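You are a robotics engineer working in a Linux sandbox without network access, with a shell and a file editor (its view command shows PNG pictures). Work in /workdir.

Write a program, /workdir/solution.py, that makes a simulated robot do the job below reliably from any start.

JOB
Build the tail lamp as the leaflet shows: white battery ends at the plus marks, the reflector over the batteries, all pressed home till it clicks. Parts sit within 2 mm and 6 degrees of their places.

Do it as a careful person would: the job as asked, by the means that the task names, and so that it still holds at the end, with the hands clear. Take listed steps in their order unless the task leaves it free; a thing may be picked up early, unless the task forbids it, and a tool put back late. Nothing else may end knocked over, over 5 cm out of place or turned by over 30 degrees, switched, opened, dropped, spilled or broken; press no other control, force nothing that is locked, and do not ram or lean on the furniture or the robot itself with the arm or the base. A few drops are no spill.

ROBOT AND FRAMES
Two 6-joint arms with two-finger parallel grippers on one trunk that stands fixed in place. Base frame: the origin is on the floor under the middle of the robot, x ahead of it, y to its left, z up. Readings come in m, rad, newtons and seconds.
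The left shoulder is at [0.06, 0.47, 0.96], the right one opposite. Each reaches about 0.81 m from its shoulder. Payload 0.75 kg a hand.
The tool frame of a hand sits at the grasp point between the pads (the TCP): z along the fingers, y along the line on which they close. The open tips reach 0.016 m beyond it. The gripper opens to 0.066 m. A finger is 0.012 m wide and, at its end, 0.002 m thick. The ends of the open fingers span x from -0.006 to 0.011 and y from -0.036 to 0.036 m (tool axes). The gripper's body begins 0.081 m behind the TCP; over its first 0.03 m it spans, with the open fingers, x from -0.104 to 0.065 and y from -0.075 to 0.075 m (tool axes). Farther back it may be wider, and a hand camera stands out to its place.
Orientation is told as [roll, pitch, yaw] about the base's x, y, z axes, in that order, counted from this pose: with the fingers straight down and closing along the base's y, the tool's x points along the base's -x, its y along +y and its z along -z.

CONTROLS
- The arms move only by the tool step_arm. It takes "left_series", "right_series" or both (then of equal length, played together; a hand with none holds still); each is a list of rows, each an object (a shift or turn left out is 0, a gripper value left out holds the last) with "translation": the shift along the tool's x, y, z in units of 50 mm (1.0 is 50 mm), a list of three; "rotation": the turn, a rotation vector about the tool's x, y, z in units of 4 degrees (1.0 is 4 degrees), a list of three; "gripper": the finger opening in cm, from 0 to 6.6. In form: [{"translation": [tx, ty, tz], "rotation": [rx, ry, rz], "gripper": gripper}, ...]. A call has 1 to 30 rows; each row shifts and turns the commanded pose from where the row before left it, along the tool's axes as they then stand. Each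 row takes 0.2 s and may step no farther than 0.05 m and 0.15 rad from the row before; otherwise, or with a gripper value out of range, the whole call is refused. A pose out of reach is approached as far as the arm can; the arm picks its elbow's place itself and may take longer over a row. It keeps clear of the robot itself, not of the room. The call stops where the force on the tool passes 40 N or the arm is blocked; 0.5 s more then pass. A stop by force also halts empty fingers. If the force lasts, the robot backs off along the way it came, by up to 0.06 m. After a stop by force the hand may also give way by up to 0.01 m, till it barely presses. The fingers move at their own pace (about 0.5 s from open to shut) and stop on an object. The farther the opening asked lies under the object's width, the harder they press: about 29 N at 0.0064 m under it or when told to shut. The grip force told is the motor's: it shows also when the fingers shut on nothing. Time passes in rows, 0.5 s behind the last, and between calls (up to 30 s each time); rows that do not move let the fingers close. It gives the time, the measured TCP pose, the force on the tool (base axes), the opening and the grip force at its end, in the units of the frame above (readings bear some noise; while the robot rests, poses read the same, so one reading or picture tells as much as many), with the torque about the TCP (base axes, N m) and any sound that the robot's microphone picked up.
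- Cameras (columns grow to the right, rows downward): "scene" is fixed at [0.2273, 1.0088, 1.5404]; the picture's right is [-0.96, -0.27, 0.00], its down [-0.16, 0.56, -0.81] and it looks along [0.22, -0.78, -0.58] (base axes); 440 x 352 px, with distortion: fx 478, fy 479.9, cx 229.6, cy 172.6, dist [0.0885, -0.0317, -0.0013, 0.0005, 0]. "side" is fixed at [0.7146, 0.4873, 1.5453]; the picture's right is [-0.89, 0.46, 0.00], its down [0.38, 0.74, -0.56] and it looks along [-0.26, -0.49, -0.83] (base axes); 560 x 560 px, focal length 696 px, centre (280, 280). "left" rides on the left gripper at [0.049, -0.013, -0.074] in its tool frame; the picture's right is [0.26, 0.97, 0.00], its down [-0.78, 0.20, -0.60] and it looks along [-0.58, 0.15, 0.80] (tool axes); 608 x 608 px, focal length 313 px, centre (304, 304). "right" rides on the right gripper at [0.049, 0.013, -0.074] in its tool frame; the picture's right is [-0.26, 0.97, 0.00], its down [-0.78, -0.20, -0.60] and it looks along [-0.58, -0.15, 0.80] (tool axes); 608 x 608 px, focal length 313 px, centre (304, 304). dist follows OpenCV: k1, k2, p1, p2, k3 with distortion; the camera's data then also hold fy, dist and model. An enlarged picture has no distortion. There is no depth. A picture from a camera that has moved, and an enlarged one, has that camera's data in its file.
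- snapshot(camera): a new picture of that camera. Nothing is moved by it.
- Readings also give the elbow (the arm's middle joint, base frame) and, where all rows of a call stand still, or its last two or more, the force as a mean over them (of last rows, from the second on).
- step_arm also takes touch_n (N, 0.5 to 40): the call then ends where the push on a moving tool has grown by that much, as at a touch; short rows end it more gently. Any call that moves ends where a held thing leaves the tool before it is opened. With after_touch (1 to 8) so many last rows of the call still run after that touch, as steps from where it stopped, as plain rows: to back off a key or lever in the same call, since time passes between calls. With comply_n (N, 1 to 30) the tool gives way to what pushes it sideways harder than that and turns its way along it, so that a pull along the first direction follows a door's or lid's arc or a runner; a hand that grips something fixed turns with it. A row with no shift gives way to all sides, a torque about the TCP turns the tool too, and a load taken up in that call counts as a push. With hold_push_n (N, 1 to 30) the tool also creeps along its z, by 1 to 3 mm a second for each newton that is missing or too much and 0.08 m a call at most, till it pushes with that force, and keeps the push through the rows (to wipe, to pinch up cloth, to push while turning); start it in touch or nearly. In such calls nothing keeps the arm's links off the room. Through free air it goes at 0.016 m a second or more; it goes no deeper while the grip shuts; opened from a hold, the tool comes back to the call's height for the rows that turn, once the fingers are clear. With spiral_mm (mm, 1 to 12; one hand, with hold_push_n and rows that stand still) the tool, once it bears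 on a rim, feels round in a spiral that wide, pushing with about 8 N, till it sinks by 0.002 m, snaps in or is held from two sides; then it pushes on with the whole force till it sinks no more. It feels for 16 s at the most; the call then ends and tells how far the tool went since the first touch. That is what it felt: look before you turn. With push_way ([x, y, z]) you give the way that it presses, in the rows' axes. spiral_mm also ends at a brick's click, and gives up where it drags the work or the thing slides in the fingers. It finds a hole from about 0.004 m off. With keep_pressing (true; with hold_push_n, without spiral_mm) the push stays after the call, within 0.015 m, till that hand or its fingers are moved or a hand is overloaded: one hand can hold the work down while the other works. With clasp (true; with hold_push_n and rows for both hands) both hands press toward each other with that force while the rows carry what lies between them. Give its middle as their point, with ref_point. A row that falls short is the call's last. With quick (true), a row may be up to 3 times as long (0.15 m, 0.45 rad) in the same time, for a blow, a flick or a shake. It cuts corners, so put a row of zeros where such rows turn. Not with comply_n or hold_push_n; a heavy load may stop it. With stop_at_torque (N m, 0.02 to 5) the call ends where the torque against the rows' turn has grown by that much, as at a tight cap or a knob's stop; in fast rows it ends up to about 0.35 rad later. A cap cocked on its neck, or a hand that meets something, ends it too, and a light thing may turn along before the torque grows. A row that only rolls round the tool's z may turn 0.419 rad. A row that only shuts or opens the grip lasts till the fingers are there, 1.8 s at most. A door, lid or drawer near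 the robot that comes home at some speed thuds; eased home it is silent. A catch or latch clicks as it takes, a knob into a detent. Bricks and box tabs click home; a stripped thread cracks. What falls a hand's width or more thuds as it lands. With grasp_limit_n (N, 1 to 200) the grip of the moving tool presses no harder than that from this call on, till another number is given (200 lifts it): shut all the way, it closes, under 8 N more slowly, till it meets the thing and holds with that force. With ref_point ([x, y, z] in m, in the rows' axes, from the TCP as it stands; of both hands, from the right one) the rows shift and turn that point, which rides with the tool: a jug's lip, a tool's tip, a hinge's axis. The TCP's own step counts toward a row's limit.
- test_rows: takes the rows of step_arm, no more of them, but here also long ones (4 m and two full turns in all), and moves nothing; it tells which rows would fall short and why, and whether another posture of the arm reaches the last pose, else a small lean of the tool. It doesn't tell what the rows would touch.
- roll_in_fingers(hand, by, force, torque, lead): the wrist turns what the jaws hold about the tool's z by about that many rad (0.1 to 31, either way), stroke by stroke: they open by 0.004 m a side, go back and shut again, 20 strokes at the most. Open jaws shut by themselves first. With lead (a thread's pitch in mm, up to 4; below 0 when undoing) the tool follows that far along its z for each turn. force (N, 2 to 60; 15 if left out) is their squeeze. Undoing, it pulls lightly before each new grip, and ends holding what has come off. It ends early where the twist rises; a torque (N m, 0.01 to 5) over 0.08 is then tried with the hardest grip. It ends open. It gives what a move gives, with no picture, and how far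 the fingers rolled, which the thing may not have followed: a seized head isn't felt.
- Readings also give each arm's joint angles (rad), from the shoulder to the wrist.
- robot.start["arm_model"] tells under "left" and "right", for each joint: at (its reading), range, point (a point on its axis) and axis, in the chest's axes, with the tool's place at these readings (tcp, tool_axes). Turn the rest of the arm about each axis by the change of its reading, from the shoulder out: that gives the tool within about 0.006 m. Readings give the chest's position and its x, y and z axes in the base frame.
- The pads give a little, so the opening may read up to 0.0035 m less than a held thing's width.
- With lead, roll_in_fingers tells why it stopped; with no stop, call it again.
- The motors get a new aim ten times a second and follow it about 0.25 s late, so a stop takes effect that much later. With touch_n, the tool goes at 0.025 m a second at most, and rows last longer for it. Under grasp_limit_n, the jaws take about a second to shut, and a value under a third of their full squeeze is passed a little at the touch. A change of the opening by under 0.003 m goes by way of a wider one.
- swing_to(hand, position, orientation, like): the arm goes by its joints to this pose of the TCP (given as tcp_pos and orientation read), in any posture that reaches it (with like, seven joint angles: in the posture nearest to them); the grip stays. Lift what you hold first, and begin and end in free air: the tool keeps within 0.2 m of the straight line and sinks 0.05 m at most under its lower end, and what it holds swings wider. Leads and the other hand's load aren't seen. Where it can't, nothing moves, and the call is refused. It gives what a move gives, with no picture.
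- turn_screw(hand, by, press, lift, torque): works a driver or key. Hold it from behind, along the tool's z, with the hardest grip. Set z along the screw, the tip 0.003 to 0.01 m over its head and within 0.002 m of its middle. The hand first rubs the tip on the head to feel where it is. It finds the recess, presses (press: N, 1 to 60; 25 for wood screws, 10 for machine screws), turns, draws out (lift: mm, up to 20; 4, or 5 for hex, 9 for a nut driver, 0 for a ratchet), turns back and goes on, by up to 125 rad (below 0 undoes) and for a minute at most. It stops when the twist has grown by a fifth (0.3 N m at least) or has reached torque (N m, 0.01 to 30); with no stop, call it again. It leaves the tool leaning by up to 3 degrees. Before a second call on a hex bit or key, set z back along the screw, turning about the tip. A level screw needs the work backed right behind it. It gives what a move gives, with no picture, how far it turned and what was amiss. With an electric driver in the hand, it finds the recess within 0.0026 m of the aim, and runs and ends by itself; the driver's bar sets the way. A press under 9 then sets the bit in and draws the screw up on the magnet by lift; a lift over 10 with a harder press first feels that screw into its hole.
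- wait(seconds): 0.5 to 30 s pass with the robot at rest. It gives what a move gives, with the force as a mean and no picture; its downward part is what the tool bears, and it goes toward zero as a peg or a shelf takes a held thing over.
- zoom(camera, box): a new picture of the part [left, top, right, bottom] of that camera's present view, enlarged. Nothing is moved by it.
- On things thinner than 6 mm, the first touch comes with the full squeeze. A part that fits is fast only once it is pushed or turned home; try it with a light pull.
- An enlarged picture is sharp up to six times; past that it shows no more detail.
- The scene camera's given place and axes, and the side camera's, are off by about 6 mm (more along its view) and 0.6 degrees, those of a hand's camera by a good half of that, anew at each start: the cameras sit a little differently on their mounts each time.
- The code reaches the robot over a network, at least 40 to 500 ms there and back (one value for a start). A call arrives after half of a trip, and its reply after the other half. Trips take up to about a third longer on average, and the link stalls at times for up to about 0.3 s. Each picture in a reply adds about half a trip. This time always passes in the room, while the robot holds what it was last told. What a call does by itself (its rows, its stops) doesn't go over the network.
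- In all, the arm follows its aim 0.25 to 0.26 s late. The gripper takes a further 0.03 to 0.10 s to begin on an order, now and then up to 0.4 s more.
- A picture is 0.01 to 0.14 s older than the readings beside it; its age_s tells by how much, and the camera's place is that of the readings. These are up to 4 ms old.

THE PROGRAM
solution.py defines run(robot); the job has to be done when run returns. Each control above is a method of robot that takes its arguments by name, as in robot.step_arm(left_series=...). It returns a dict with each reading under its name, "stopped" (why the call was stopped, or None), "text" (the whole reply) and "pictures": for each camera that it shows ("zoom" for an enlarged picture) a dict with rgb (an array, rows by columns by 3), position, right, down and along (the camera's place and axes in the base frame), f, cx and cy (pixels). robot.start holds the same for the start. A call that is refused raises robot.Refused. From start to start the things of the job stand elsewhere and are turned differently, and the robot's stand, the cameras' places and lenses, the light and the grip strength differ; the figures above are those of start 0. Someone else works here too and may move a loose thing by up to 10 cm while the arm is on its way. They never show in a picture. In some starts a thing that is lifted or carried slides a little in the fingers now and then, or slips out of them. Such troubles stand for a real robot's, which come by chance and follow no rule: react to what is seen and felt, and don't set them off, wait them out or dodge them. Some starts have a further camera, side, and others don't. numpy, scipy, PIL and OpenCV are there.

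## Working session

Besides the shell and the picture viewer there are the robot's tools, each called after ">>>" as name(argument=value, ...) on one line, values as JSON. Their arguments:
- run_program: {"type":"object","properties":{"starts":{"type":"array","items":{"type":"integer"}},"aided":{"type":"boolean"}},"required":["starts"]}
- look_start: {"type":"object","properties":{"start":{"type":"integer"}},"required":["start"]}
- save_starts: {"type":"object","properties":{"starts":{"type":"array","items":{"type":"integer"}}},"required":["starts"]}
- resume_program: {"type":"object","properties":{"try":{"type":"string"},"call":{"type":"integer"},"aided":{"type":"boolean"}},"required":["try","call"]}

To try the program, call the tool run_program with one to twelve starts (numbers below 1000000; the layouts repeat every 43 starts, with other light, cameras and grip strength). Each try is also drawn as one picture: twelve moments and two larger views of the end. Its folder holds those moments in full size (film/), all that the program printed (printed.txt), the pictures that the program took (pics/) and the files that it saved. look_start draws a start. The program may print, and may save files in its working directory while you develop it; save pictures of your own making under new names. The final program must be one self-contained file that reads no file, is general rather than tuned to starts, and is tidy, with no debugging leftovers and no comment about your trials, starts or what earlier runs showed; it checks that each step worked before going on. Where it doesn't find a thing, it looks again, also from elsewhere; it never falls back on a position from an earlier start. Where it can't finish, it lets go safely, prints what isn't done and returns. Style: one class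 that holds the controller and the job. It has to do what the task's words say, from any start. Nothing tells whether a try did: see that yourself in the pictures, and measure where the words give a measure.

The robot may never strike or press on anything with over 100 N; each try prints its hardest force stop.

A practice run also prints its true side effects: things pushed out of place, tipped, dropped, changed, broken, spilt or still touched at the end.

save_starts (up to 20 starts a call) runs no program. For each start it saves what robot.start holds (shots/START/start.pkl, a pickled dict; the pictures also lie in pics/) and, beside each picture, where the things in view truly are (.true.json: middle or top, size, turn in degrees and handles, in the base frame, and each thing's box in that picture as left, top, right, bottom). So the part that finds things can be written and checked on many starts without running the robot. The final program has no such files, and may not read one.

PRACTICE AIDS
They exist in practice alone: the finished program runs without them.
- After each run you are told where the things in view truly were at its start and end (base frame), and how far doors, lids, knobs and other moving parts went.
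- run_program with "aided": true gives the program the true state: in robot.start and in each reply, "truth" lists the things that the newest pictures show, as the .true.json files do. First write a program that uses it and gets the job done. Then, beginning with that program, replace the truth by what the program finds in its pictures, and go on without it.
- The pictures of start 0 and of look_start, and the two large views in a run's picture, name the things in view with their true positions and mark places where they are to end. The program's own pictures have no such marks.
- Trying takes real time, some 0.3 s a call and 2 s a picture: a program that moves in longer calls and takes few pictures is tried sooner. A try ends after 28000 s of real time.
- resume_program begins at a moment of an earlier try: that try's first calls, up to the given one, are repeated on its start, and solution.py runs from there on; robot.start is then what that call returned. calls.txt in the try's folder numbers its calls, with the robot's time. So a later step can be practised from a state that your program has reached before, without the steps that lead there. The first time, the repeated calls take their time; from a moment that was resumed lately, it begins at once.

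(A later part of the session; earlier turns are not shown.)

```bash
cd /workdir; cat src/job.py
```

```text
from plan import *

# ---------------------------------------------------------------- the controller and the job

STIFFNESS = np.array([43, 265, 227, 10, 37, 10])  # N m per rad
SAG = np.array([0, 12, 6, 3.3, 3.3, 0]) / STIFFNESS  # rad per m of lever
FRICTION = np.array([4, 12, 9, 1, 1, 4]) * 1e-3  # rad that a sliding joint trails its aim
SCATTER = np.array([1.5, 3, 4, 2, 3.5, 3]) * 1e-3  # rad round the place where it comes to rest
RUN_UP = np.array([6, 8, 10, 12, 14, 14]) * 1e-3  # rad that make sure that it breaks loose
SWING, LIFT, NOD = 0, 1, 4  # the shoulder's two joints and the wrist's pitch
CARRY_HEIGHT = 50 * MM
WORK_AREA = np.array([[0.1, -0.4], [0.74, 0.45]])
# Where the hands look from: the arm, its fingertips' x and y (mm) and its lean (degrees).
LOOKOUTS = [[(0, 300, 170, -4), (0, 370, 170, 4), (0, 440, 170, 12), (1, 300, -90, -4), (1, 370, -90, 4), (1, 440, -90, 12)],
            [(1, 250, -190, -8), (1, 360, -200, 0), (1, 460, -180, 14), (1, 370, -60, 8),
             (0, 250, 70, -8), (0, 370, 80, 8), (0, 330, 290, 0), (0, 450, 260, 14)]]


def lifted(T, height):
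    return pose(z=height) @ T


def apart(a, b):
    return np.linalg.norm(a[:2, 3] - b[:2, 3])


def turn_between(a, b):
    return abs(wrap(yaw_of(a) - yaw_of(b)))


def in_units(tolerance, miss):
    """A miss in units of a tolerance: six sizes, or six allowed deviations as columns."""
    return np.linalg.solve(np.diag(tolerance) if tolerance.ndim == 1 else tolerance, miss)


def gripper_row(opening):
    return {"gripper": float(np.clip(opening * 100, 0, 6.6))}


class LampBuilder:
    def __init__(self, robot):
        self.robot = robot
        start = robot.start
        chest = frame(np.array(start["chest axes"]).T, start["chest position"])
        self.arms = [
            SimpleNamespace(name=name, index=index, chain=chain_of(start["arm_model"][name], chest), errors=np.zeros(18),
                            lag=np.c_[np.zeros(6), SAG, FRICTION], lens=view_of(start["pictures"][name]),
                            lag_doubt=np.array([np.diag([4e-3, 0.3 * s, 0.3 * f + 1e-3]) ** 2 for s, f in zip(SAG, FRICTION)]),
                            held=None, parked=False, eye_fits=[])
            for index, name in enumerate(("left", "right"))]
        self.parts = [SimpleNamespace(name=name, kind=KINDS[name], pose=None, spot=None, home=None)
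                      for name in ["base"] + [s.name for s in STEPS]]
        self.lamp = self.parts[0]
        self.steps = list(STEPS)
        self.table = TABLE_GUESS
        self.sightings, self.boards, self.ground = [], {}, np.zeros((0, 2))
        self.failed_grasps = []
        self.landmark = None
        self.seated = None  # the pose in the lamp of the present step's part, once it is home
        self.note(start)
        for arm in self.arms:
            arm.aim = arm.q.copy()
            arm.eye = arm.given_eye = inv(forward(arm.chain, arm.q)[0]) @ arm.lens.read

    # ------------------------------------------------------------ moving

    def note(self, reply):
        for arm in self.arms:
            turn = Rotation.from_euler("xyz", reply[f"{arm.name}_orientation"]).as_matrix()
            q = np.array(reply[f"{arm.name}_joint angles"])[JOINTS]
            T, moves = forward(arm.chain, q)
            miss = gap(frame(turn @ TOOL_DOWN, reply[f"{arm.name}_tcp_pos"]), T)
            weight = np.array([15, 15, 15, 1, 1, 1]) ** 2
            arm.q = q + np.linalg.solve(moves.T * weight @ moves + np.eye(6), moves.T * weight @ miss)
            arm.width = reply[f"{arm.name}_width"]
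        if self.steps and self.steps[0].clicks and any(sound in str(reply.get("heard")) for sound in ("snap", "click")):
            self.seated = self.steps[0].seat

    def play(self, arm, rows, **options):
        """Run rows on one arm. Returns whether nothing stopped it."""
        reply = self.robot.step_arm(**{f"{arm.name}_series": rows}, **options)
        self.note(reply)
        if reply["stopped"]:
            arm.aim = self.aim_for(arm, arm.q)
            arm.lag_doubt[:, 0, 0] += 1e-4
        return not reply["stopped"]

    def check_hold(self, arm):
        part = arm.held
        if part and arm.width < max(part.grasp.width - 5 * MM, 0.5 * MM):
            here, places = self.tool(arm) @ part.grip, [part.home]
            if part is not self.lamp and self.lamp.pose is not None:
                places.append(self.lamp.pose @ self.steps[0].seat @ shift(z=self.steps[0].entry / 2))
            part.pose = next((place for place in places if apart(here, place) < 10 * MM), None)
            arm.held = None
            raise RuntimeError(f"the {part.name} is not in the fingers")

    def tool(self, arm):
        return true_tool(arm, arm.q)[0]

    def lag_terms(self, arm, q, ways):
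        """What a joint's lag behind its aim grows with: a bias, the weight's lever and the way it slides."""
        return np.c_[np.ones(6), forward(arm.chain, q)[1][2], ways]

    def aim_for(self, arm, q, ways=np.zeros(6)):
        return q + (arm.lag * self.lag_terms(arm, q, ways)).sum(1)

    def drive(self, arm, aims, opening=None, speed=25 * MM):
        """Lead the joints' aims through the given angles. Returns whether nothing stopped the arm."""
        path = [arm.aim]
        for aim in aims:
            change = aim - path[-1]
            moves = forward(arm.chain, aim)[1] @ change
            count = max(np.linalg.norm(moves[:3]) / speed, np.linalg.norm(moves[3:]) / 0.1, np.abs(change).max() / 0.1)
            path += list(np.linspace(path[-1], aim, int(count) + 2)[1:])
        poses = [forward(arm.chain, aim)[0] for aim in path + path[-1:]]
        steps = [twist(inv(a) @ b) for a, b in zip(poses, poses[1:])]
        rows = [{"translation": (s[:3] / (50 * MM)).tolist(), "rotation": (s[3:] / (4 * DEG)).tolist()} for s in steps]
        if opening is not None:
            rows[0].update(gripper_row(opening))
        arm.parked = False
        for first in range(0, len(rows), 30):
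            free = self.play(arm, rows[first:first + 30])
            if free:
                arm.aim = path[min(first + 30, len(path) - 1)]
            self.check_hold(arm)
            if not free:
                return False
        return True

    def follow(self, arm, path, opening=None, speed=25 * MM, touching=False):
        """Take the joints along a path and, in free air, learn how far they trail their aims."""
        changes = np.diff([arm.q, *path], axis=0)
        ways = np.sign(changes) * (np.abs(changes) > 1e-3)
        aims = [self.aim_for(arm, q, way) for q, way in zip([arm.q, *path], [ways[0], *ways])]
        arm.lag_doubt[:, 0, 0] += (5e-4 + min(0.01 * np.abs(path[-1] - arm.q).max(), 4e-3)) ** 2
        if not self.drive(arm, aims, opening, speed):
            return False
        terms = self.lag_terms(arm, arm.q, ways[-1])
        for j in np.flatnonzero(ways[-1] * (not touching)):
            spread = arm.lag_doubt[j] @ terms[j]
            gain = spread / (terms[j] @ spread + SCATTER[j] ** 2)
            arm.lag[j] += gain * np.clip(arm.aim[j] - arm.q[j] - arm.lag[j] @ terms[j], -0.02, 0.02)
            arm.lag_doubt[j] -= np.outer(gain, spread)
        return True

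    def miss_of(self, arm, goal, point):
        """How far a point of the tool (its pose in the tool frame) is from its goal, in the goal's axes."""
        T, moves = true_tool(arm, arm.q)
        here, back = T @ point, np.kron(np.eye(2), goal[:3, :3].T)
        moves = moves[:, :6]
        moves[:3] += np.cross(moves[3:].T, here[:3, 3] - T[:3, 3]).T
        return back @ gap(goal, here), back @ moves

    def is_at(self, arm, goal, point, tolerance):
        return np.all(np.abs(in_units(tolerance, self.miss_of(arm, goal, point)[0])) < 1)

    def nudge(self, arm, goal, point, tolerance, joints=None):
        """Correct a small miss with as few joints as will do, since each one that moves adds scatter.

        Where the joints are given, the move may touch something and is slow."""
        miss, moves = self.miss_of(arm, goal, point)
        lifts = (goal[:3, :3] @ moves[:3])[2]
        miss, moves = in_units(tolerance, miss), in_units(tolerance, moves)
        choices = []
        for bits in [sum(1 << j for j in joints)] if joints else range(1, 64):
            used = (bits >> np.arange(6)) & 1
            slope = moves * used
            change = np.linalg.solve(slope.T @ slope + 30 * np.eye(6), slope.T @ miss)
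            choices.append((((miss - slope @ change) ** 2).sum() + 0.03 * ((slope * SCATTER) ** 2).sum() + 0.1 * used.sum(),
                            bits, change))
        change = min(choices)[2]
        change /= max(np.abs(change).max() / 0.08, 1)
        ways = np.sign(np.where(np.abs(lifts) > 0.1, -lifts, change)) * (change != 0)
        run_up = np.where(change * ways > RUN_UP, 0, ways * (np.minimum(change * ways, 0) - RUN_UP))
        path = [arm.q + run_up, arm.q + change]
        return self.follow(arm, path if run_up.any() else path[1:], speed=(3 if joints else 5) * MM, touching=bool(joints))

    def home_in(self, arm, goal, point, tolerance, tries=10, joints=None):
        """Nudge until the readings put a point of the tool at its goal."""
        for _ in range(tries):
            if self.is_at(arm, goal, point, tolerance):
                return True
            self.nudge(arm, goal, point, tolerance, joints)
        return self.is_at(arm, goal, point, tolerance)

    def bear_down(self, arm, force, point):
        """Aim so that a point of the tool pushes straight down with a force."""
        here = pose(*(self.tool(arm) @ point)[:3, 3])
        lifts = self.miss_of(arm, here, point)[1][2]
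        rest = self.aim_for(arm, arm.q, -np.sign(lifts) * (np.abs(lifts) > 0.1))
        return self.drive(arm, [rest - force * lifts / STIFFNESS], speed=3 * MM)

    def relax(self, arm):
        self.drive(arm, [self.aim_for(arm, arm.q)], speed=6 * MM)

    def grip(self, arm, opening):
        self.play(arm, [gripper_row(opening), {}, {}])

    def joints(self, arm, goal):
        q = read_joints(arm, goal)
        if q is None:
            raise RuntimeError(f"a pose is out of the {arm.name} arm's reach")
        return q

    def glide(self, arm, goal, opening=None, speed=8 * MM, touching=False):
        """Move the tool along a short, nearly straight way."""
        q = self.joints(arm, goal)
        if np.abs(q - arm.q).max() > 1:
            return self.travel(arm, goal, opening)
        return self.follow(arm, [q], opening, speed, touching)

    def raised(self, arm, q, height):
        """Joint angles with the tool higher up: straight above if that is in reach, else by the shoulder alone."""
        T, moves = true_tool(arm, q)
        above = read_joints(arm, lifted(T, height))
        return above if above is not None and np.abs(above - q).max() < 1 else q + np.eye(6)[LIFT] * height / moves[2, LIFT]

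    def rise(self, arm, height):
        self.follow(arm, [self.raised(arm, arm.q, height)], speed=6 * MM, touching=True)

    def travel(self, arm, goal, opening=None):
        """Move the tool to a pose by a way that stays above the things on the table."""
        points = hand_points(arm.width)
        if arm.held:
            points = np.vstack([points, carry(arm.held.grip, corners(arm.held.kind))])

        def high(q):
            lack = self.table + CARRY_HEIGHT - carry(true_tool(arm, q)[0], points)[:, 2].min()
            return self.raised(arm, q, lack) if lack > 0 else q

        end = self.joints(arm, goal)
        first, last = high(arm.q), high(end)
        way = [high(q) for q in np.linspace(first, last, int(np.abs(last - first).max() / 0.15) + 2)] + [end]
        way = [q for q, before in zip(way, [arm.q] + way) if np.abs(q - before).max() > 5e-3]
        if not self.follow(arm, way or [end], opening):
            raise RuntimeError(f"the {arm.name} arm was stopped on its way")
        return True

    def park(self, arm):
        if not arm.parked:
            self.travel(arm, pinch(250, 400 * (1 - 2 * arm.index), 950, np.pi))
            arm.parked = True

    def make_room(self, arm):
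        self.park(self.arms[1 - arm.index])

    # ------------------------------------------------------------ seeing

    def picture(self, arm, points=None):
        """A new view of a hand's camera, enlarged round the given points (camera frame)."""
        if points is not None:
            lens = arm.lens
            pixels = np.clip(project(lens, points), 0, lens.size)
            low, high = pixels.min(0), pixels.max(0)
            side = int(np.clip((high - low).max() + 30, 110, lens.size.min()))
            left, top = np.clip((low + high - side) / 2, 0, lens.size - side).astype(int).tolist()
            if side < 0.85 * lens.size.min():
                box = [left, top, left + side, top + side]
                return view_of(self.robot.zoom(camera=arm.name, box=box)["pictures"]["zoom"])
        return view_of(self.robot.snapshot(camera=arm.name)["pictures"][arm.name])

    def find_fingertips(self, arm, view):
        """Measure where the hand's camera truly sits from the open fingers that it shows."""
        fingers = moved(shape([fingers_shape(arm.width).edges], []), inv(arm.given_eye))
        arm.eye_fits.append(best_fit(view, fingers, np.eye(4), np.array([2.5, 2.5, 4.5, 5, 5, 5]) * MM, tries=14))
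        arm.eye = arm.given_eye @ inv(max(arm.eye_fits, key=merit).T)

    def camera(self, arm):
        return self.tool(arm) @ arm.eye

    def covers(self, arm, with_held=True):
        """The solids of the fingers and of what they hold, in the camera's frame."""
        solids = moved(fingers_shape(arm.width), inv(arm.eye)).solids
        if arm.held and with_held:
            solids += moved(arm.held.kind.form, inv(arm.eye) @ arm.held.grip).solids
        return solids

    def levels(self, part):
        """The heights over the table at which a part may lie flat."""
        return [level * MM for level in ([BOARDS[part.name][0]] if part.name in BOARDS else []) + [-part.kind.foot]]

    def record(self, arm, q, part, fit):
        """Keep a sighting of a resting part, in place of any from the same posture."""
        if part.spot is None:
            T = true_tool(arm, q)[0] @ arm.eye @ fit.T
            level = min(self.levels(part), key=lambda height: abs(T[2, 3] - self.table - height))
            slack = doubt(1000, 0.7, 0.3, 90) * [1, 1, 1, 20 if part.name == "battery" else 1, 1, 1]
            part.spot = SimpleNamespace(pose=T, height=level, slack=slack)
        self.sightings = [s for s in self.sightings
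                          if s.spot is not part.spot or s.arm is not arm or np.abs(s.q - q).max() > 0.03]
        self.sightings.append(SimpleNamespace(arm=arm, q=q, spot=part.spot, T=fit.T, weight=fit.weight))

    def calibrate(self):
        self.table = adjust(self.arms, self.sightings, self.table)
        for part in self.parts:
            if part.spot and part.pose is not None:
                part.pose = part.spot.pose
< truncated lines 299-540 >
...24) * 15 * DEG]) * MM
        ends, halfway = (np.array([pose(*share * way) @ part.pose for way in ways]) for share in (1, 0.5))
        free = has_room(part.name, ends, self.ground, obstacles, (6, 12)) & has_room(part.name, halfway, self.ground, obstacles, (2, 2))
        costs = holding_costs(self.arms, pulls, np.concatenate([[part.pose], ends]))
        remote = holding_costs(self.arms, GRASPS[part.name], ends).min(0)
        costs = (costs[:, :1] + costs[:, 1:] + np.tile([crowding(g, part.pose, obstacles) for g in pulls], 2)[:, None]
                 + 3 * remote + 10 * np.linalg.norm(ways, axis=1))
        costs[:, ~free | (remote > self.remoteness(part) - 0.3)] = np.inf
        row, column = np.unravel_index(costs.argmin(), costs.shape)
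        if not np.isfinite(costs[row, column]):
            return None
        return self.arms[row // len(pulls)], pulls[row % len(pulls)], ends[column]

    # ------------------------------------------------------------ handling

    def look_at(self, arm, part, tool_in_part):
        """Look at a part from above a pose of the tool. Returns whether it lay where it was thought to."""
        expected = part.pose
        lack = part.kind.top * MM + 45 * MM - carry(tool_in_part, TIP)[2]
        self.make_room(arm)
        for more in (0, 50 * MM):
            self.travel(arm, lifted(expected @ tool_in_part, lack + more), WIDE_OPEN)
            if self.sight(arm, part, far=True):
                return apart(part.pose, expected) < 20 * MM and turn_between(part.pose, expected) < 12 * DEG
        part.pose = part.spot = None
        raise RuntimeError(f"the {part.name} is not where it was")

    def touch_down(self, arm, goal, point, depth):
        """Lower a point of the tool past a goal, by some depth at most, till something bears it there."""
        for below in np.arange(2.5 * MM, depth, 3 * MM):
            self.glide(arm, lifted(goal, -below) @ inv(point), speed=3 * MM, touching=True)
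            if 2 * MM - below < (self.tool(arm) @ point - goal)[2, 3] < 1.5 * MM:
                return

    def reach_round(self, arm, part, held):
        """Lower the open fingers beside a part, but not as far as the base under it. Returns whether they got there."""
        goal, point = part.pose @ held.point, inv(held.tool) @ held.point
        if self.is_on_lamp(part):
            goal = lifted(goal, max((self.lamp.pose - part.pose)[2, 3] + 6.2 * MM - held.low, 0))
        elif part.spot.height + held.low < 2 * MM:
            self.touch_down(arm, lifted(goal, -held.low), point, 9 * MM)
            self.relax(arm)
            return self.is_at(arm, lifted(goal, -held.low), point, doubt(5, 2.5, 4, 4))
        self.glide(arm, lifted(goal, 0.5 * MM) @ inv(point), speed=4 * MM, touching=True)
        short = (self.tool(arm) @ point - goal)[2, 3]
        if short > 3.5 * MM:
            self.glide(arm, lifted(goal, -min(short - 2 * MM, 5 * MM)) @ inv(point), speed=4 * MM, touching=True)
        return (self.is_at(arm, goal, point, doubt(5, 4.5, 4, 4))
                and self.home_in(arm, goal, point, doubt(2.8, DEPTH_PLAY.get(part.name, 1), 2.5, 2.5), 8))

    def pick(self, arm, part, held):
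        """Take a part up with a grasp and measure it in the fingers."""
        point = inv(held.tool) @ held.point
        hover = part.kind.top * MM - held.point[2, 3] + 7 * MM

        def above(height):
            return lifted(part.pose @ held.point, height)

        self.glide(arm, above(hover) @ inv(point))
        self.home_in(arm, above(hover), point, doubt(2, 3, 1.5, 1.5))
        if not self.sight(arm, part, far=False):
            raise RuntimeError(f"the {part.name} can't be made out from close by")
        if held.width + 14 * MM < WIDE_OPEN:
            self.grip(arm, held.width + 14 * MM)
        self.home_in(arm, above(hover), point, doubt(1, 3, 1.2, 1))
        if not self.reach_round(arm, part, held):
            raise RuntimeError(f"the fingers didn't get round the {part.name}")
        slid = twist(held.tool @ inv(self.tool(arm)) @ part.pose)
        across = np.abs(held.tool[:3, 1]) > 0.7
        part.grip = inv(held.tool) @ untwist(slid * np.r_[~across, across])
        self.grip(arm, 0)
        if abs(arm.width - held.width + MM) > 3 * MM or arm.width < 0.5 * MM:
            part.spot = None
            raise RuntimeError(f"the fingers didn't close on the {part.name}")
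        arm.held, part.home, part.grasp, part.spot, part.plainness = part, part.pose, held, None, None
        self.rise(arm, 25 * MM)
        self.measure_held(arm)

    def draw_nearer(self, arm, part, pull, end):
        """Slide a part over the table with the closed fingertips pressed on its top."""
        way, point = end[:3, 3] - part.pose[:3, 3], inv(pull.tool) @ pull.point
        start = part.pose @ pull.point
        self.glide(arm, lifted(start, 8 * MM) @ inv(point), 0)
        self.home_in(arm, lifted(start, 8 * MM), point, doubt(1.5, 3, 3, 3), 4)
        self.touch_down(arm, start, point, 17 * MM)
        start = lifted(start, (self.tool(arm) @ point - start)[2, 3] - 12 * MM)
        path = [self.joints(arm, pose(*share * way) @ start @ inv(point)) for share in np.linspace(0, 1, 5)]
        self.follow(arm, path, speed=6 * MM, touching=True)
        part.pose, part.spot = pose(*way) @ part.pose, None
        self.relax(arm)
        self.rise(arm, 25 * MM)
        self.look_at(arm, part, pull.tool)

    def is_on_lamp(self, part):
        return part is not self.lamp and clearance(part.pose[:3, 3], [(self.lamp.pose, self.lamp.kind.half, 0)]) < 0

    def let_go(self, arm, room):
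        """Open the fingers by some room and lift them off."""
        part = arm.held
        self.relax(arm)
        part.pose, arm.held = self.tool(arm) @ part.grip, None
        self.grip(arm, part.grasp.width + room)
        self.rise(arm, 22 * MM)
        self.follow(arm, [self.raised(arm, arm.q, 25 * MM)], WIDE_OPEN)

    def put_down(self, arm, place):
        part = arm.held
        self.travel(arm, lifted(place, 14 * MM) @ inv(part.grip))
        self.measure_held(arm)
        self.home_in(arm, lifted(place, 7 * MM), part.grip, doubt(1.5, 2.5, 1.5, 2), 6)
        self.touch_down(arm, place, part.grip, 9 * MM)
        self.let_go(arm, 10 * MM)
        part.pose = pose(*part.pose[:2, 3], place[2, 3], yaw_of(part.pose))
        if not self.sight(arm, part, far=True):
            part.pose = None

    def lower_into_seat(self, arm, step, seat):
        """One try at bringing the held part down to what guides it. Returns its shift (mm) from the seat.

        The shoulder alone lowers it, along an arc from which it can't stray."""
        part, lamp = arm.held, self.lamp
        arc = self.miss_of(arm, lamp.pose @ seat, part.grip)[1][:, LIFT]
        arc /= arc[2]

        def hover():
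            return lamp.pose @ seat @ shift(*arc[:2] * 3.5, step.entry + 3.5 + 1.5 * step.ring)

        def place_now():
            return -self.miss_of(arm, lamp.pose @ step.seat, part.grip)[0][:3] / MM

        turns = np.minimum(np.r_[0.45 + 0.3 * step.ring, 0.45 + 0.3 * step.ring, 0.7 * step.play]
                           / np.r_[part.kind.half[::-1], part.kind.half.max()], 1.2 * DEG)
        within = np.diag(np.r_[step.play * MM, step.play * MM, 0, turns])
        within[:, 2] = arc * 2.2 * MM
        self.glide(arm, lifted(hover(), MM) @ inv(part.grip), speed=4 * MM)
        for _ in range(5):
            self.home_in(arm, hover(), part.grip, within)
            self.compare(arm)
            if self.is_at(arm, hover(), part.grip, 1.3 * within):
                break
        turn = (step.entry - (1.5 if step.ring else 4) - place_now()[2]) * MM / true_tool(arm, arm.q)[1][2, LIFT]
        self.follow(arm, [arm.q + turn * np.eye(6)[LIFT]], speed=1.5 * MM, touching=True)
        if step.ring:
            return place_now()
        if 3 < place_now()[2] < step.entry - 1.5:
            self.follow(arm, [self.joints(arm, lamp.pose @ seat @ inv(part.grip))], speed=1.5 * MM, touching=True)
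        self.compare(arm, far=True)
        return place_now()

    def shove(self, arm, *shifts):
        """Take the fingertips through shifts (mm) along the lamp's axes, by the two joints that hardly change their height."""
        here = frame(self.lamp.pose[:3, :3], carry(self.tool(arm), TIP))
        joints = np.eye(6)[:, [SWING, NOD]]
        slope = self.miss_of(arm, here, pose(*TIP))[1][:2] @ joints
        self.follow(arm, [arm.q + joints @ np.linalg.solve(slope, way) * MM for way in shifts], speed=3 * MM, touching=True)

    def press_home(self, arm, step):
        """Press harder and harder till the part clicks; one that has no catch must be seen to be down."""
        for force in (6, 12, 19) if step.clicks else (10,):
            if self.seated is None:
                self.bear_down(arm, force, arm.held.grip)
        self.relax(arm)
        return (self.seated if step.clicks else self.seat_seen(arm, arm.held, step, step.entry - 1.2)) is not None

    def fit_in(self, arm, step):
        """Bring the held part to its seat and press it home. Later tries aim off along the line of sight."""
        part, lamp = arm.held, self.lamp

        def high():
            return lamp.pose @ step.seat @ shift(z=step.entry + 14)

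        self.travel(arm, high() @ inv(part.grip))
        sightline = unit((inv(part.grip) @ arm.eye)[:2, 3])
        for off in (0, 0, 1.5, -1.5, 0, 3, -3):
            self.compare(arm, far=True)
            self.home_in(arm, high(), part.grip, doubt(2.5, 14, 2, 2), 4)
            x, y, height = self.lower_into_seat(arm, step, step.seat @ shift(*off * step.play * sightline))
            inside = height < max(step.entry - 1.8, 3) and max(abs(x), abs(y)) < 1.8
            if (inside or self.seated is not None) and self.press_home(arm, step):
                break
            self.rise(arm, (step.entry + 12 - min(height, step.entry)) * MM)
        else:
            raise RuntimeError(f"the {part.name} didn't go home")
        self.let_go(arm, 1.5 * MM if part.name == "circuit board" else 6 * MM)
        if not step.clicks:
            self.seated = self.seat_seen(arm, part, step, 3.5)
        if self.seated is None:
            raise RuntimeError(f"the {part.name} is not seen down in its place")

    def seat_seen(self, arm, part, step, height):
        """A part's pose in the lamp, if it is seen in its place with no corner above a height (mm); else None."""
        lamp, camera, covers, form = self.lamp, self.camera(arm), self.covers(arm, False), part.kind.form
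        guess = inv(camera) @ lamp.pose
        view = self.picture(arm, carry(guess, corners(lamp.kind, 8)))
        body = best_fit(view, lamp.kind.form, guess, doubt(3.5, 1.5, 0.8, 2), covers + moved(form, guess @ step.seat).solids, 8)
        covers, seat = covers + moved(lamp.kind.form, body.T).solids, body.T @ step.seat
        fit = max((best_fit(view, form, seat @ shift(z=z), doubt(1, 1.5, 2, 1), covers, 4)
                   for z in np.linspace(0, step.entry, 3)), key=merit)
        if fit.score < part.kind.sharpness or body.score < 0.28:
            return None
        lamp.pose, lamp.spot, part.pose, part.spot, part.grip = camera @ body.T, None, camera @ fit.T, None, arm.eye @ fit.T
        off = np.abs(carry(inv(seat) @ fit.T, corners(part.kind)) - corners(part.kind)).max(0)
        if np.any(off > np.array([2.5, 2.5, height]) * MM):
            return None
        return inv(body.T) @ best_fit(view, form, seat, doubt(0.7, 0.15, 0.2, 1.2), covers).T

    # ------------------------------------------------------------ the job

    def advance(self):
        """Make one move: fit the next part, or bring it or the lamp to a better place first."""
        self.survey()
        move, step = self.next_move(), self.steps[0]
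        far = self.parts[1] if move else max(self.parts[:2], key=self.remoteness)
        pull = self.best_pull(far) if not move or self.remoteness(far) > 2 else None
        if pull:
            if self.look_at(pull[0], far, pull[1].tool):
                self.draw_nearer(pull[0], far, *pull[1:])
            return
        if not move:
            raise LookupError(f"there is no way to bring the {step.name} and the lamp together")
        part, arm, held, taken, target = move
        if turn_between(taken, part.pose) > np.pi / 2:
            part.pose, part.spot = taken, None
        self.failed_grasps.append((arm, held))
        if (target is not None or self.look_at(arm, self.lamp, step.seat @ held.tool)) and self.look_at(arm, part, held.tool):
            if part is not self.lamp and not step.clicks and apart(part.pose, self.lamp.pose @ step.seat) < 5 * MM:
                self.seated = self.seat_seen(arm, part, step, 3.5)
                if self.seated is not None:
                    return
            self.pick(arm, part, held)
            if target is None:
                self.fit_in(arm, step)
            else:
                self.put_down(arm, target)
        self.failed_grasps.pop()

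    def free_hand(self, arm):
        """Put back what a hand holds, unless it has clicked home, and lift the hand off."""
        if arm.held and self.seated is None:
            self.attempt(self.put_down, arm, arm.held.home)
        if arm.held:
            self.let_go(arm, 10 * MM)
        elif not arm.parked:
            self.relax(arm)
            self.grip(arm, max(arm.width + 8 * MM, 30 * MM))
            self.rise(arm, 30 * MM)

    def attempt(self, action, *arguments):
        """Do something that may go wrong. Returns whether it went well."""
        try:
            action(*arguments)
            return True
        except (RuntimeError, ValueError, self.robot.Refused) as trouble:
            print(f"Trouble: {trouble}.")
            return False

    def do_step(self):
        """Work on the next step till it is done."""
        part, troubles = self.parts[1], 0
        self.failed_grasps, self.seated = [], None
        for _ in range(18):
            if not self.attempt(self.advance):
                troubles += 1
                for arm in self.arms:
                    self.attempt(self.free_hand, arm)
            if self.seated is not None or troubles > 9:
                break
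        if self.seated is None:
            raise LookupError(f"the {part.name} could not be fitted")
        self.lamp.kind = with_part(self.lamp.kind, part.name, self.seated)
        if part.name == "mirror block":
            self.landmark = moved(part.kind.form, self.seated)
        del self.steps[0], self.parts[1]

    def build(self):
        try:
            while self.steps:
                self.do_step()
        except LookupError as trouble:
            print(f"Giving up: {trouble}.")
        for arm in self.arms:
            self.attempt(self.park, arm)
        print(f"Not done: {', '.join(step.name for step in self.steps)}." if self.steps else "The lamp is built.")


def run(robot):
    LampBuilder(robot).build()
```

```bash
cd /workdir; cat src/arms.py; cat exp/ring.py
```

```text
from fit import *

# ---------------------------------------------------------------- kinematics

JOINTS = [0, 1, 3, 4, 5, 6]
TOOL_DOWN = np.diag([-1.0, 1.0, -1.0])
TIP = np.array([4.5, 0.0, 16.0]) * MM
STRAIGHT_ELBOW = 0.33
WIDE_OPEN = 0.066
TABLE_GUESS = 0.74


def chain_of(model, chest):
    """An arm's joint axes and its tool's pose at known joint angles, in the base frame."""
    points = carry(chest, np.array(model["point"])[JOINTS])
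    home = chest @ frame(np.array(model["tool_axes"]).T, model["tcp"])
    upper, fore = points[2] - points[1], points[4] - points[2]
    return SimpleNamespace(
        at=np.array(model["at"])[JOINTS], limits=np.array(model["range"])[JOINTS], points=points,
        axes=unit(np.array(model["axis"])[JOINTS]) @ chest[:3, :3].T, home=home, shoulder=points[1],
        wrist=carry(inv(home), points[4]), lengths=np.linalg.norm([upper, fore], axis=1))


def dot(a, b):
    return (a * b).sum(-1)


def spun(vector, axis, angle):
    along, angle = axis * dot(axis, vector)[..., None], np.asarray(angle)[..., None]
    return along + (vector - along) * np.cos(angle) + np.cross(axis, vector) * np.sin(angle)


def angle_about(axis, a, b):
    return np.arctan2(dot(axis, np.cross(a, b)), dot(a, b) - dot(axis, a) * dot(axis, b))


def forward(chain, q):
    """The tool's pose, and its shift and turn for each joint (base axes)."""
    R, t = np.eye(3), np.zeros(3)
    axes, points = np.zeros((6, 3)), np.zeros((6, 3))
    for j in range(6):
        axes[j], points[j] = R @ chain.axes[j], R @ chain.points[j] + t
        R = R @ cv2.Rodrigues(chain.axes[j] * (q[j] - chain.at[j]))[0]
        t = points[j] - R @ chain.points[j]
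    T = np.eye(4)
    T[:3, :3], T[:3, 3] = R @ chain.home[:3, :3], R @ chain.home[:3, 3] + t
    return T, np.vstack([np.cross(axes, T[:3, 3] - points).T, axes.T])


def gap(goal, T):
    """The shift and turn (base axes) from a pose to a goal."""
    return np.r_[goal[:3, 3] - T[:3, 3], Rotation.from_matrix(goal[:3, :3] @ T[:3, :3].T).as_rotvec()]


def wrist_of(chain, goal):
    return goal[..., :3, :3] @ chain.wrist + goal[..., :3, 3] - chain.shoulder


def inverse(chain, goal):
    """Joint angles with the elbow up for one pose of the tool or many. The elbow is straight where it falls short."""
    axes, points, (a, b) = chain.axes, chain.points, chain.lengths
    upper, fore, wrist = points[2] - points[1], points[4] - points[2], wrist_of(chain, goal)

    def bent(joint, before, after, cosine):
        bend = angle_about(axes[joint], before, after)
        return np.sign(bend) * np.arccos(np.clip(cosine, -1, 1)) - bend

    swing = angle_about(axes[0], upper + fore, wrist)
    elbow = bent(2, upper, fore, (dot(wrist, wrist) - a * a - b * b) / (2 * a * b))
    lift = angle_about(axes[1], upper + spun(fore, axes[2], elbow), spun(wrist, axes[0], -swing))
    side, pointing = (spun(spun(goal[..., :3, :3] @ (axis @ chain.home[:3, :3]), axes[0], -swing), axes[1], -lift - elbow)
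                      for axis in axes[4:])
    pitch = bent(4, axes[3], axes[5], dot(axes[3], pointing))
    turn = angle_about(axes[3], spun(axes[5], axes[4], pitch), pointing)
    roll = angle_about(axes[5], axes[4], spun(spun(side, axes[3], -turn), axes[4], -pitch))
    return wrap(chain.at + np.stack([swing, lift, elbow, turn, pitch, roll], -1))


def pinch(x=0.0, y=0.0, z=0.0, yaw=0.0, lean=0.0, heel=0.0):
    """The tool's pose with its fingertips at a point (mm) and the camera on the side that yaw gives.

    A positive lean lowers the camera and moves it outward; a heel lowers one of the fingers."""
    return shift(x, y, z) @ pose(yaw=yaw) @ pose(roll=heel) @ pose(pitch=lean) @ pose(roll=np.pi) @ pose(*-TIP)
_fit_in=LampBuilder.fit_in
def lie_of(self,arm,part,step,tag):
    lamp,camera,covers=self.lamp,self.camera(arm),self.covers(arm,False)
    gl=inv(camera)@lamp.pose
    view=self.picture(arm,np.vstack([carry(gl,corners(lamp.kind,12)),carry(gl@step.seat,corners(part.kind,12))]))
    fit=best_fit(view,part.kind.form,inv(camera)@part.pose,doubt(5,2.5,3,2.5),covers,14)
    near=fit.T@inv(step.seat); flat=inv(gl)@near; gl=gl@pose(*flat[:2,3],0,yaw_of(flat))
    if part.name=='lens':
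        body=best_fit(view,self.landmark,gl,doubt(3,.3,.1,1),covers+moved(part.kind.form,fit.T).solids[1:],10); ok=body.score>.2
    else:
        body=best_fit(view,lamp.kind.form,gl,doubt(3,1,.5,1.5),covers+moved(part.kind.form,fit.T).solids,10); ok=body.score>.28
    lamp.pose=camera@(body.T if ok else gl); part.pose=camera@fit.T; lamp.spot=part.spot=None
    rel=twist(inv(lamp.pose@step.seat)@part.pose)/SC
    tip=carry(inv(lamp.pose)@self.tool(arm),TIP)/MM
    sc='%.2f %.2f'%(fit.score,body.score); fits_text('lie_'+tag)
    say('  LIE',part.name,tag,rel,'tip',tip,sc,P(lamp.pose))
    return rel
def shove_log(self,arm,*shifts):
    a=carry(inv(self.lamp.pose)@self.tool(arm),TIP)/MM; self.shove(arm,*[np.array(s,float) for s in shifts])
    say('     shove',shifts,'tip moved',carry(inv(self.lamp.pose)@self.tool(arm),TIP)/MM-a,'F',np.array(D.reply[arm.name+'_force']))
def fit_ring(self,arm,step):
    if not step.ring: return _fit_in(self,arm,step)
    part,lamp=arm.held,self.lamp; held=part.grasp
    rng=np.random.default_rng(int(D.clock*10))
    trials=4 if part.name=='lens' else 3
    for trial in range(trials):
        D.variant=getattr(D,'variant',rng.integers(3))+1; variant='FLQ'[D.variant%3]
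        high=lambda:lamp.pose@step.seat@shift(z=step.entry+14)
        self.travel(arm,high()@inv(part.grip)); self.compare(arm,far=True)
        here=frame(lamp.pose[:3,:3],carry(self.tool(arm),TIP)); m=self.miss_of(arm,here,pose(*TIP))[1][:,[SWING,NOD]]; dz=m[2]@np.linalg.inv(m[:2])
        way=1 if dz[0]>-.1 else -1
        say(' TRIAL',part.name,variant,'dz',dz*10,'way',way,'nod dir',unit(m[:2,1]),gtext(held))
        self.home_in(arm,high(),part.grip,doubt(2.5,14,2,2),4)
        self.lower_into_seat(arm,step,step.seat@shift(-2.5 if way>0 else 1.7,rng.uniform(-1,1)))
        self.relax(arm); part.pose,arm.held=self.tool(arm)@part.grip,None
        self.grip(arm,64*MM)
        rel=lie_of(self,arm,part,step,'laid')
        def down(r): return r[2]+abs(r[3])*DEG*29+abs(r[4])*DEG*58<(3.0 if part.name=='lens' else 3.5) and r[2]<2.2
        for k in range(6):
            if down(rel): break
            if part.name=='seal':
                tip=carry(inv(lamp.pose)@self.tool(arm),TIP)/MM
                if tip[2]>8:
                    self.follow(arm,[arm.q+(7-tip[2])*MM/true_tool(arm,arm.q)[1][2,LIFT]*np.eye(6)[LIFT]],speed=1.5*MM,touching=True)
            y0=-carry(inv(part.pose)@self.tool(arm),TIP)[1]/MM
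            x0=held.point[0,3]/MM-carry(inv(part.pose)@self.tool(arm),TIP)[0]/MM
            if k==0 or k==3 or abs(rel[3])>1.2 or abs(rel[4])<0.6:
                s=rng.choice([-1,1]); w=np.sign(rel[4]) if k and abs(rel[4])>.6 else -way
                if variant=='Q': shove_log(self,arm,(x0+w*4,y0+s*3),(x0-w*1,y0+s*9),(x0+w*4,y0-s*1),(x0-w*3,y0-s*9),(x0,y0-s*3))
                else: shove_log(self,arm,(0,y0+s*9),(0,y0-s*9),(0,y0-s*3))
                rel=lie_of(self,arm,part,step,'swept')
            else:
                w=-np.sign(rel[4])
                if variant!='F': self.play(arm,[gripper_row(0)]+[{}]*5,grasp_limit_n=3)
                else: self.grip(arm,0)
                say('     pinch %.1f'%(arm.width/MM),D.reply[arm.name+'_grasp_force'])
                shove_log(self,arm,(w*7,0))
                self.play(arm,[gripper_row(64*MM),{},{}],grasp_limit_n=200)
                part.pose=part.pose@shift(w*4)
                rel=lie_of(self,arm,part,step,'drawn'+('F' if variant=='F' else 'L'))
        say(' RESULT',part.name,variant,'down',down(rel),'steps',k)
        if part.name=='seal' and down(rel):
            self.rise(arm,22*MM); self.follow(arm,[self.raised(arm,arm.q,25*MM)],WIDE_OPEN)
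            self.seated=self.seat_seen(arm,part,step,3.5); return
        self.grip(arm,0); part.grip=inv(self.tool(arm))@part.pose; arm.held=part; part.plainness=None; part.home=part.pose
        if trial>=trials-2 and down(rel):
            if self.press_home(arm,step): self.let_go(arm,6*MM); return
        self.rise(arm,22*MM); self.measure_held(arm)
    raise RuntimeError('ring trials ended')
LampBuilder.fit_in=fit_ring
```

```bash
cd /workdir; sed -n 297,542p src/job.py
```

```text
            if part.spot and part.pose is not None:
                part.pose = part.spot.pose

    def fit_either_end(self, view, part, guess, spread, covers, tries):
        ends = [guess, guess @ pose(yaw=np.pi)] if part.name in ("base", "lens") else [guess]
        return max((best_fit(view, part.kind.form, end, spread, covers, tries) for end in ends), key=merit)

    def sight(self, arm, part, far):
        """Find a resting part near its known pose, from afar or close by. Returns whether it is there."""
        camera, covers, part_kind = self.camera(arm), self.covers(arm), part.kind
        guess = inv(camera) @ part.pose
        view = self.picture(arm, carry(guess, corners(part_kind, 16 if far else 5)))
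        fits = [best_fit(view, part_kind.form, guess, doubt(4, 2.5, 1.2, 2.5) if far else doubt(1.5, 1, 0.7, 1), covers, 4)]
        if far or fits[0].score < part_kind.sharpness + 0.05:
            middle = part.pose[:2, 3]
            for _, place in likely_places(view, camera, clear_of(view, covers), part_kind, part.pose[2, 3],
                                          middle - 25 * MM, middle + 25 * MM, 1):
                if (part_kind.turnable or part.name in ("base", "lens")) and turn_between(place, part.pose) > np.pi / 2:
                    place = place @ pose(yaw=np.pi)
                fits.append(best_fit(view, part_kind.form, inv(camera) @ place, doubt(3.5, 3, 1.5, 6), covers, 6))
        fit = max(fits, key=merit)
        if fit.score < part_kind.sharpness or fit.count < 40:
            return False
        if apart(camera @ fit.T, part.pose) > (12 if far else 4) * MM or turn_between(camera @ fit.T, part.pose) > 5 * DEG:
            part.spot = None
        self.record(arm, arm.q, part, fit)
        self.calibrate()
        part.pose = self.camera(arm) @ fit.T
        return True

    def candidates(self, arm, view, part, lenient):
        """Things in a view that have a part's colours and, enlarged, its edges."""
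        camera, covers, found = self.camera(arm), self.covers(arm), []
        clear = clear_of(view, covers)
        for level in self.levels(part)[:2 if lenient else 1]:
            for likeness, place in likely_places(view, camera, clear, part.kind, self.table + level, *WORK_AREA, 3):
                taken = any(other.pose is not None and apart(other.pose, place) < 12 * MM
                            for other in self.parts if other.name in (part.name, "lens"))
                if likeness < part.kind.likeness - 0.1 * lenient or taken or self.is_seated(part, place):
                    continue
                guess = inv(camera) @ place
                close = self.picture(arm, carry(guess, corners(part.kind, 8)))
                fit = self.fit_either_end(close, part, guess, doubt(6, 10, 4, 6), covers, 5)
                if fit.score > part.kind.sharpness and fit.count > 60:
                    found.append(SimpleNamespace(arm=arm, q=arm.q, fit=fit, pose=camera @ fit.T, level=level,
                                                 worth=fit.score + likeness))
        return found

    def is_seated(self, part, place):
        """Whether a place is that of a like part that already sits in the lamp."""
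        return self.lamp.pose is not None and any(apart(self.lamp.pose @ s.seat, place) < 9 * MM and s.name == part.name
                                                  for s in STEPS[:len(STEPS) - len(self.steps)])

    def survey(self):
        """Look over the table for every part whose place is unknown, from other lookouts too if need be."""
        for attempt, lookouts in enumerate(LOOKOUTS * 2):
            missing = [part for part in self.parts if part.pose is None]
            if not missing:
                return
            found, looks = {part.name: [] for part in missing}, []
            for index, x, y, lean in lookouts:
                arm, lookout = self.arms[index], pinch(x, y, 1040 - 40 * (attempt // 2), np.pi, lean * DEG)
                if read_joints(arm, lookout) is None:
                    continue
                self.make_room(arm)
                self.travel(arm, lookout, WIDE_OPEN)
                view = self.picture(arm)
                if len(arm.eye_fits) < 3:
                    self.find_fingertips(arm, view)
                looks.append((view, arm, arm.q, self.covers(arm)))
                for name, part in {part.name: part for part in missing}.items():
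                    found[name] += self.candidates(arm, view, part, lenient=attempt > 0 or len(self.ground) > 0)
            for part in missing:
                self.identify(part, found[part.name])
            self.calibrate()
            for part in missing:
                self.map_round(part)
            if len(missing) == len(STEPS) + 1 and len(self.ground):
                self.widen_ground([(view, true_tool(arm, q)[0] @ arm.eye, covers) for view, arm, q, covers in looks])
        missing = [part.name for part in self.parts if part.pose is None]
        if missing:
            raise LookupError(f"not found: {', '.join(missing)}")

    def identify(self, part, found):
        """Take the best of the candidates for a part, with those that show the same thing."""
        def same(a, b):
            turn = turn_between(a.pose, b.pose)
            turn = min(turn, np.pi - turn) if part.kind.turnable else turn
            return apart(a.pose, b.pose) < (20 if a.arm is b.arm else 60) * MM and turn < 15 * DEG

        if not found:
            return
        best = max(found, key=lambda a: a.worth + 0.04 * min(sum(same(a, b) for b in found), 3))
        part.pose, part.spot = best.pose, None
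        alike = [best] + [other for other in found if same(best, other) and other is not best]
        found[:] = [other for other in found if not same(best, other)]
        for other in alike:
            if turn_between(other.pose, best.pose) > np.pi / 2:
                flip = np.kron(np.eye(2), np.diag([-1, -1, 1]))
                other.fit.T, other.fit.weight = other.fit.T @ pose(yaw=np.pi), flip @ other.fit.weight @ flip
            self.record(other.arm, other.q, part, other.fit)
        if not len(self.ground):
            part.spot.height = best.level

    def map_round(self, part):
        """Note the board under a part, and that there is table under both and toward the robot."""
        if part.pose is None:
            return
        things = [(part.pose, part.kind.half)]
        if part.name in ("battery", "circuit board") and part.spot.height > 12 * MM:
            _, middle, half = BOARDS[part.name]
            things.append((pose(*part.pose[:3, 3], yaw_of(part.pose)) @ shift(*middle), np.array(half, float)))
            self.boards[part.name] = (*things[-1], self.table + 10 * MM)
        for T, half in things:
            self.ground = np.vstack([self.ground, carry(T, np.c_[outline(*half), np.zeros(4)] * MM)[:, :2]])
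        near, right, left = self.ground[:, 0].min(), self.ground[:, 1].min(), self.ground[:, 1].max()
        self.ground = np.vstack([self.ground, [near, right], [near, left]])

    def widen_ground(self, looks):
        """Extend the known ground to the left as far as the views show bare table."""
        near, left = self.ground[:, 0].min(), self.ground[:, 1].max()
        xs, ys = near + np.arange(5, 215, 4) * MM, left + np.arange(20, 180, 4) * MM
        clean = bare_table(looks, np.stack(np.meshgrid(xs, ys, [self.table]), -1)[:, :, 0]).all(1)
        end = ys[np.argmin(np.r_[clean[:-1], False])] - 35 * MM
        if end > left:
            self.ground = np.vstack([self.ground, [near, end], [xs[-1] - 35 * MM, end]])

    def measure_held(self, arm, view=None):
        """Measure how the held part lies in the fingers. A slide counts only if the part is as plain as at first."""
        part, covers = arm.held, self.covers(arm, False)
        guess = inv(arm.eye) @ part.grip
        view = view or self.picture(arm, carry(guess, corners(part.kind, 5)))
        first = part.plainness is None
        plain = part.kind.sharpness + 0.08 if first else 0.85 * part.plainness
        fit = best_fit(view, part.kind.form, guess, doubt(1.5, 1.2, 2, 1) if first else doubt(0.25, 0.25, 0.4, 0.2), covers, 1 + 4 * first)
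        if fit.score < plain:
            across = np.abs(part.grasp.tool[:3, 1])
            slid = best_fit(view, part.kind.form, guess, np.r_[(4 - 3 * across) * MM, (1.5 + 7 * across) * DEG], covers, 16)
            if slid.score > (fit.score if first else max(plain, 1.25 * fit.score)):
                fit = slid
        if fit.score < 0.75 * part.kind.sharpness:
            raise RuntimeError(f"the {part.name} can't be made out in the fingers")
        if first:
            part.plainness = fit.score
        if first or fit.score > plain:
            part.grip = arm.eye @ fit.T

    def compare(self, arm, far=False):
        """Measure the held part and the lamp in one picture. Through the lens, the mirror block marks the lamp."""
        part, lamp, camera = arm.held, self.lamp, self.camera(arm)
        guess = inv(camera) @ lamp.pose
        view = self.picture(arm, np.vstack([carry(inv(arm.eye) @ part.grip, corners(part.kind)),
                                            carry(guess, corners(lamp.kind))]))
        red_on_red = part.name == "reflector" and (inv(lamp.pose) @ self.tool(arm) @ part.grip)[2, 3] < (lamp.kind.top + 7) * MM
        if not red_on_red:
            self.measure_held(arm, view)
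        spread = doubt(2.5, 1.2, 0.6, 1.2) if far else doubt(1.2, 0.6, 0.3, 0.6)
        if part.name == "lens":
            covers = self.covers(arm, False) + moved(part.kind.form, inv(arm.eye) @ part.grip).solids[1:]
            for spread, tries, good in ((spread * [1, 1, 0.3, 0.3, 0.3, 0.3], 3, 0.2), (doubt(6, 0.4, 0.2, 2), 24, 0.27)):
                fit = best_fit(view, self.landmark, guess, spread, covers, tries)
                if fit.score > good and fit.count > 60:
                    lamp.pose, lamp.spot = camera @ fit.T, None
                    break
            return
        fit = best_fit(view, lamp.kind.form, guess, spread, self.covers(arm), 3)
        if fit.score < 0.33:
            fit = max(fit, best_fit(view, lamp.kind.form, guess, doubt(6, 1.2, 0.6, 4), self.covers(arm), 24), key=merit)
        if fit.score < 0.25 or fit.count < 30:
            lamp.pose = lamp.spot = None
            raise RuntimeError("the lamp is not where it was")
        lamp.pose, lamp.spot = camera @ fit.T, None

    # ------------------------------------------------------------ planning

    def obstacles(self, part):
        others = [(other.pose, other.kind.half, other.pose[2, 3] + other.kind.top * MM)
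                  for other in self.parts if other is not part]
        return others + list(self.boards.values())

    def handling(self, part):
        """The places where a part lies or may be put, and for each arm and grasp the cost of holding it there."""
        obstacles, grasps = self.obstacles(part), GRASPS[part.name]
        own = [part.pose, part.pose @ pose(yaw=np.pi)] if part.kind.turnable else [part.pose]
        places = np.concatenate([own, free_places(part.name, self.ground, obstacles, self.table)])
        costs = holding_costs(self.arms, grasps, places)
        below = [thing for thing in obstacles if clearance(part.pose[:3, 3], [thing]) > 0]
        costs[:, :len(own)] += np.tile([[crowding(g, place, below) for place in own] for g in grasps], (2, 1))
        for row, (arm, g) in enumerate((arm, g) for arm in self.arms for g in grasps):
            costs[row] += 0.5 * sum(a is arm and b is g for a, b in self.failed_grasps)
            if part is self.lamp and not g.fits and len(self.steps) < len(STEPS) - 2:
                costs[row] = np.inf
        return places, costs, len(own)

    def choice(self, part, row):
        grasps = GRASPS[part.name]
        return self.arms[row // len(grasps)], grasps[row % len(grasps)]

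    def fetching(self, part):
        """For each arm and grasp, the cost of getting a part so into the hand, and the first move toward that."""
        places, costs, own = self.handling(part)
        start = costs[:, :own].argmin(1)
        direct = costs[:, :own].min(1)
        firsts = [(row, places[start[row]], None) for row in range(len(costs))]
        if len(places) == own:
            return direct, firsts
        carried = direct[:, None] + costs[:, own:] + MOVE_COSTS[part.name]
        carrier = carried.argmin(0)
        relayed = carried.min(0) + costs[:, own:]
        for row, stop in enumerate(relayed.argmin(1)):
            if relayed[row, stop] < direct[row]:
                firsts[row] = (carrier[stop], places[start[carrier[stop]]], places[own + stop])
        return np.minimum(direct, relayed.min(1)), firsts

    def next_move(self):
        """The first move of the cheapest way through the steps that are left: the part, the arm, the grasp,
        the part's pose as it is to be taken, and the place to put it (None for its seat)."""
        places, carrying, _ = self.handling(self.lamp)
        value = np.zeros(len(places))
        for step, part in zip(self.steps[::-1], self.parts[:0:-1]):
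            fetch, firsts = self.fetching(part)
            grasps = GRASPS[part.name]
            fitting = holding_costs(self.arms, grasps, places @ step.seat, step.care) + fetch[:, None]
            fitting[~np.tile([g.fits for g in grasps], 2)] = np.inf
            value = value + np.minimum(fitting.min(0), 200 if step is not self.steps[0] else np.inf)
            row, taken, target = firsts[fitting[:, 0].argmin()]
            move = (part, *self.choice(part, row), taken, target)
            for _ in range(2):
                onward = carrying + value
                moving = carrying + onward.min(1)[:, None] + MOVE_COSTS["base"]
                if moving[:, 0].min() < value[0]:
                    row = moving[:, 0].argmin()
                    move = (self.lamp, *self.choice(self.lamp, row), places[0], places[onward[row].argmin()])
                value = np.minimum(value, moving.min(0))
        return move if np.isfinite(value[0]) else None

    def remoteness(self, part):
        return holding_costs(self.arms, GRASPS[part.name], part.pose[None]).min()

    def best_pull(self, part):
        """The arm, the closed fingers' pose on a part and the place to slide it to, where a grasp reaches it better."""
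        obstacles = self.obstacles(part)
        pulls = [grasp(0, part.kind.top, yaw, lean, 0) for yaw in range(0, 360, 30) for lean in (0, 16, 28, 38, 46)]
        ways = np.array([(r * np.cos(a), r * np.sin(a), 0) for r in (30, 45, 60, 80, 100) for a in np.arange(24) * 15 * DEG]) * MM
        ends, halfway = (np.array([pose(*share * way) @ part.pose for way in ways]) for share in (1, 0.5))
        free = has_room(part.name, ends, self.ground, obstacles, (6, 12)) & has_room(part.name, halfway, self.ground, obstacles, (2, 2))
```

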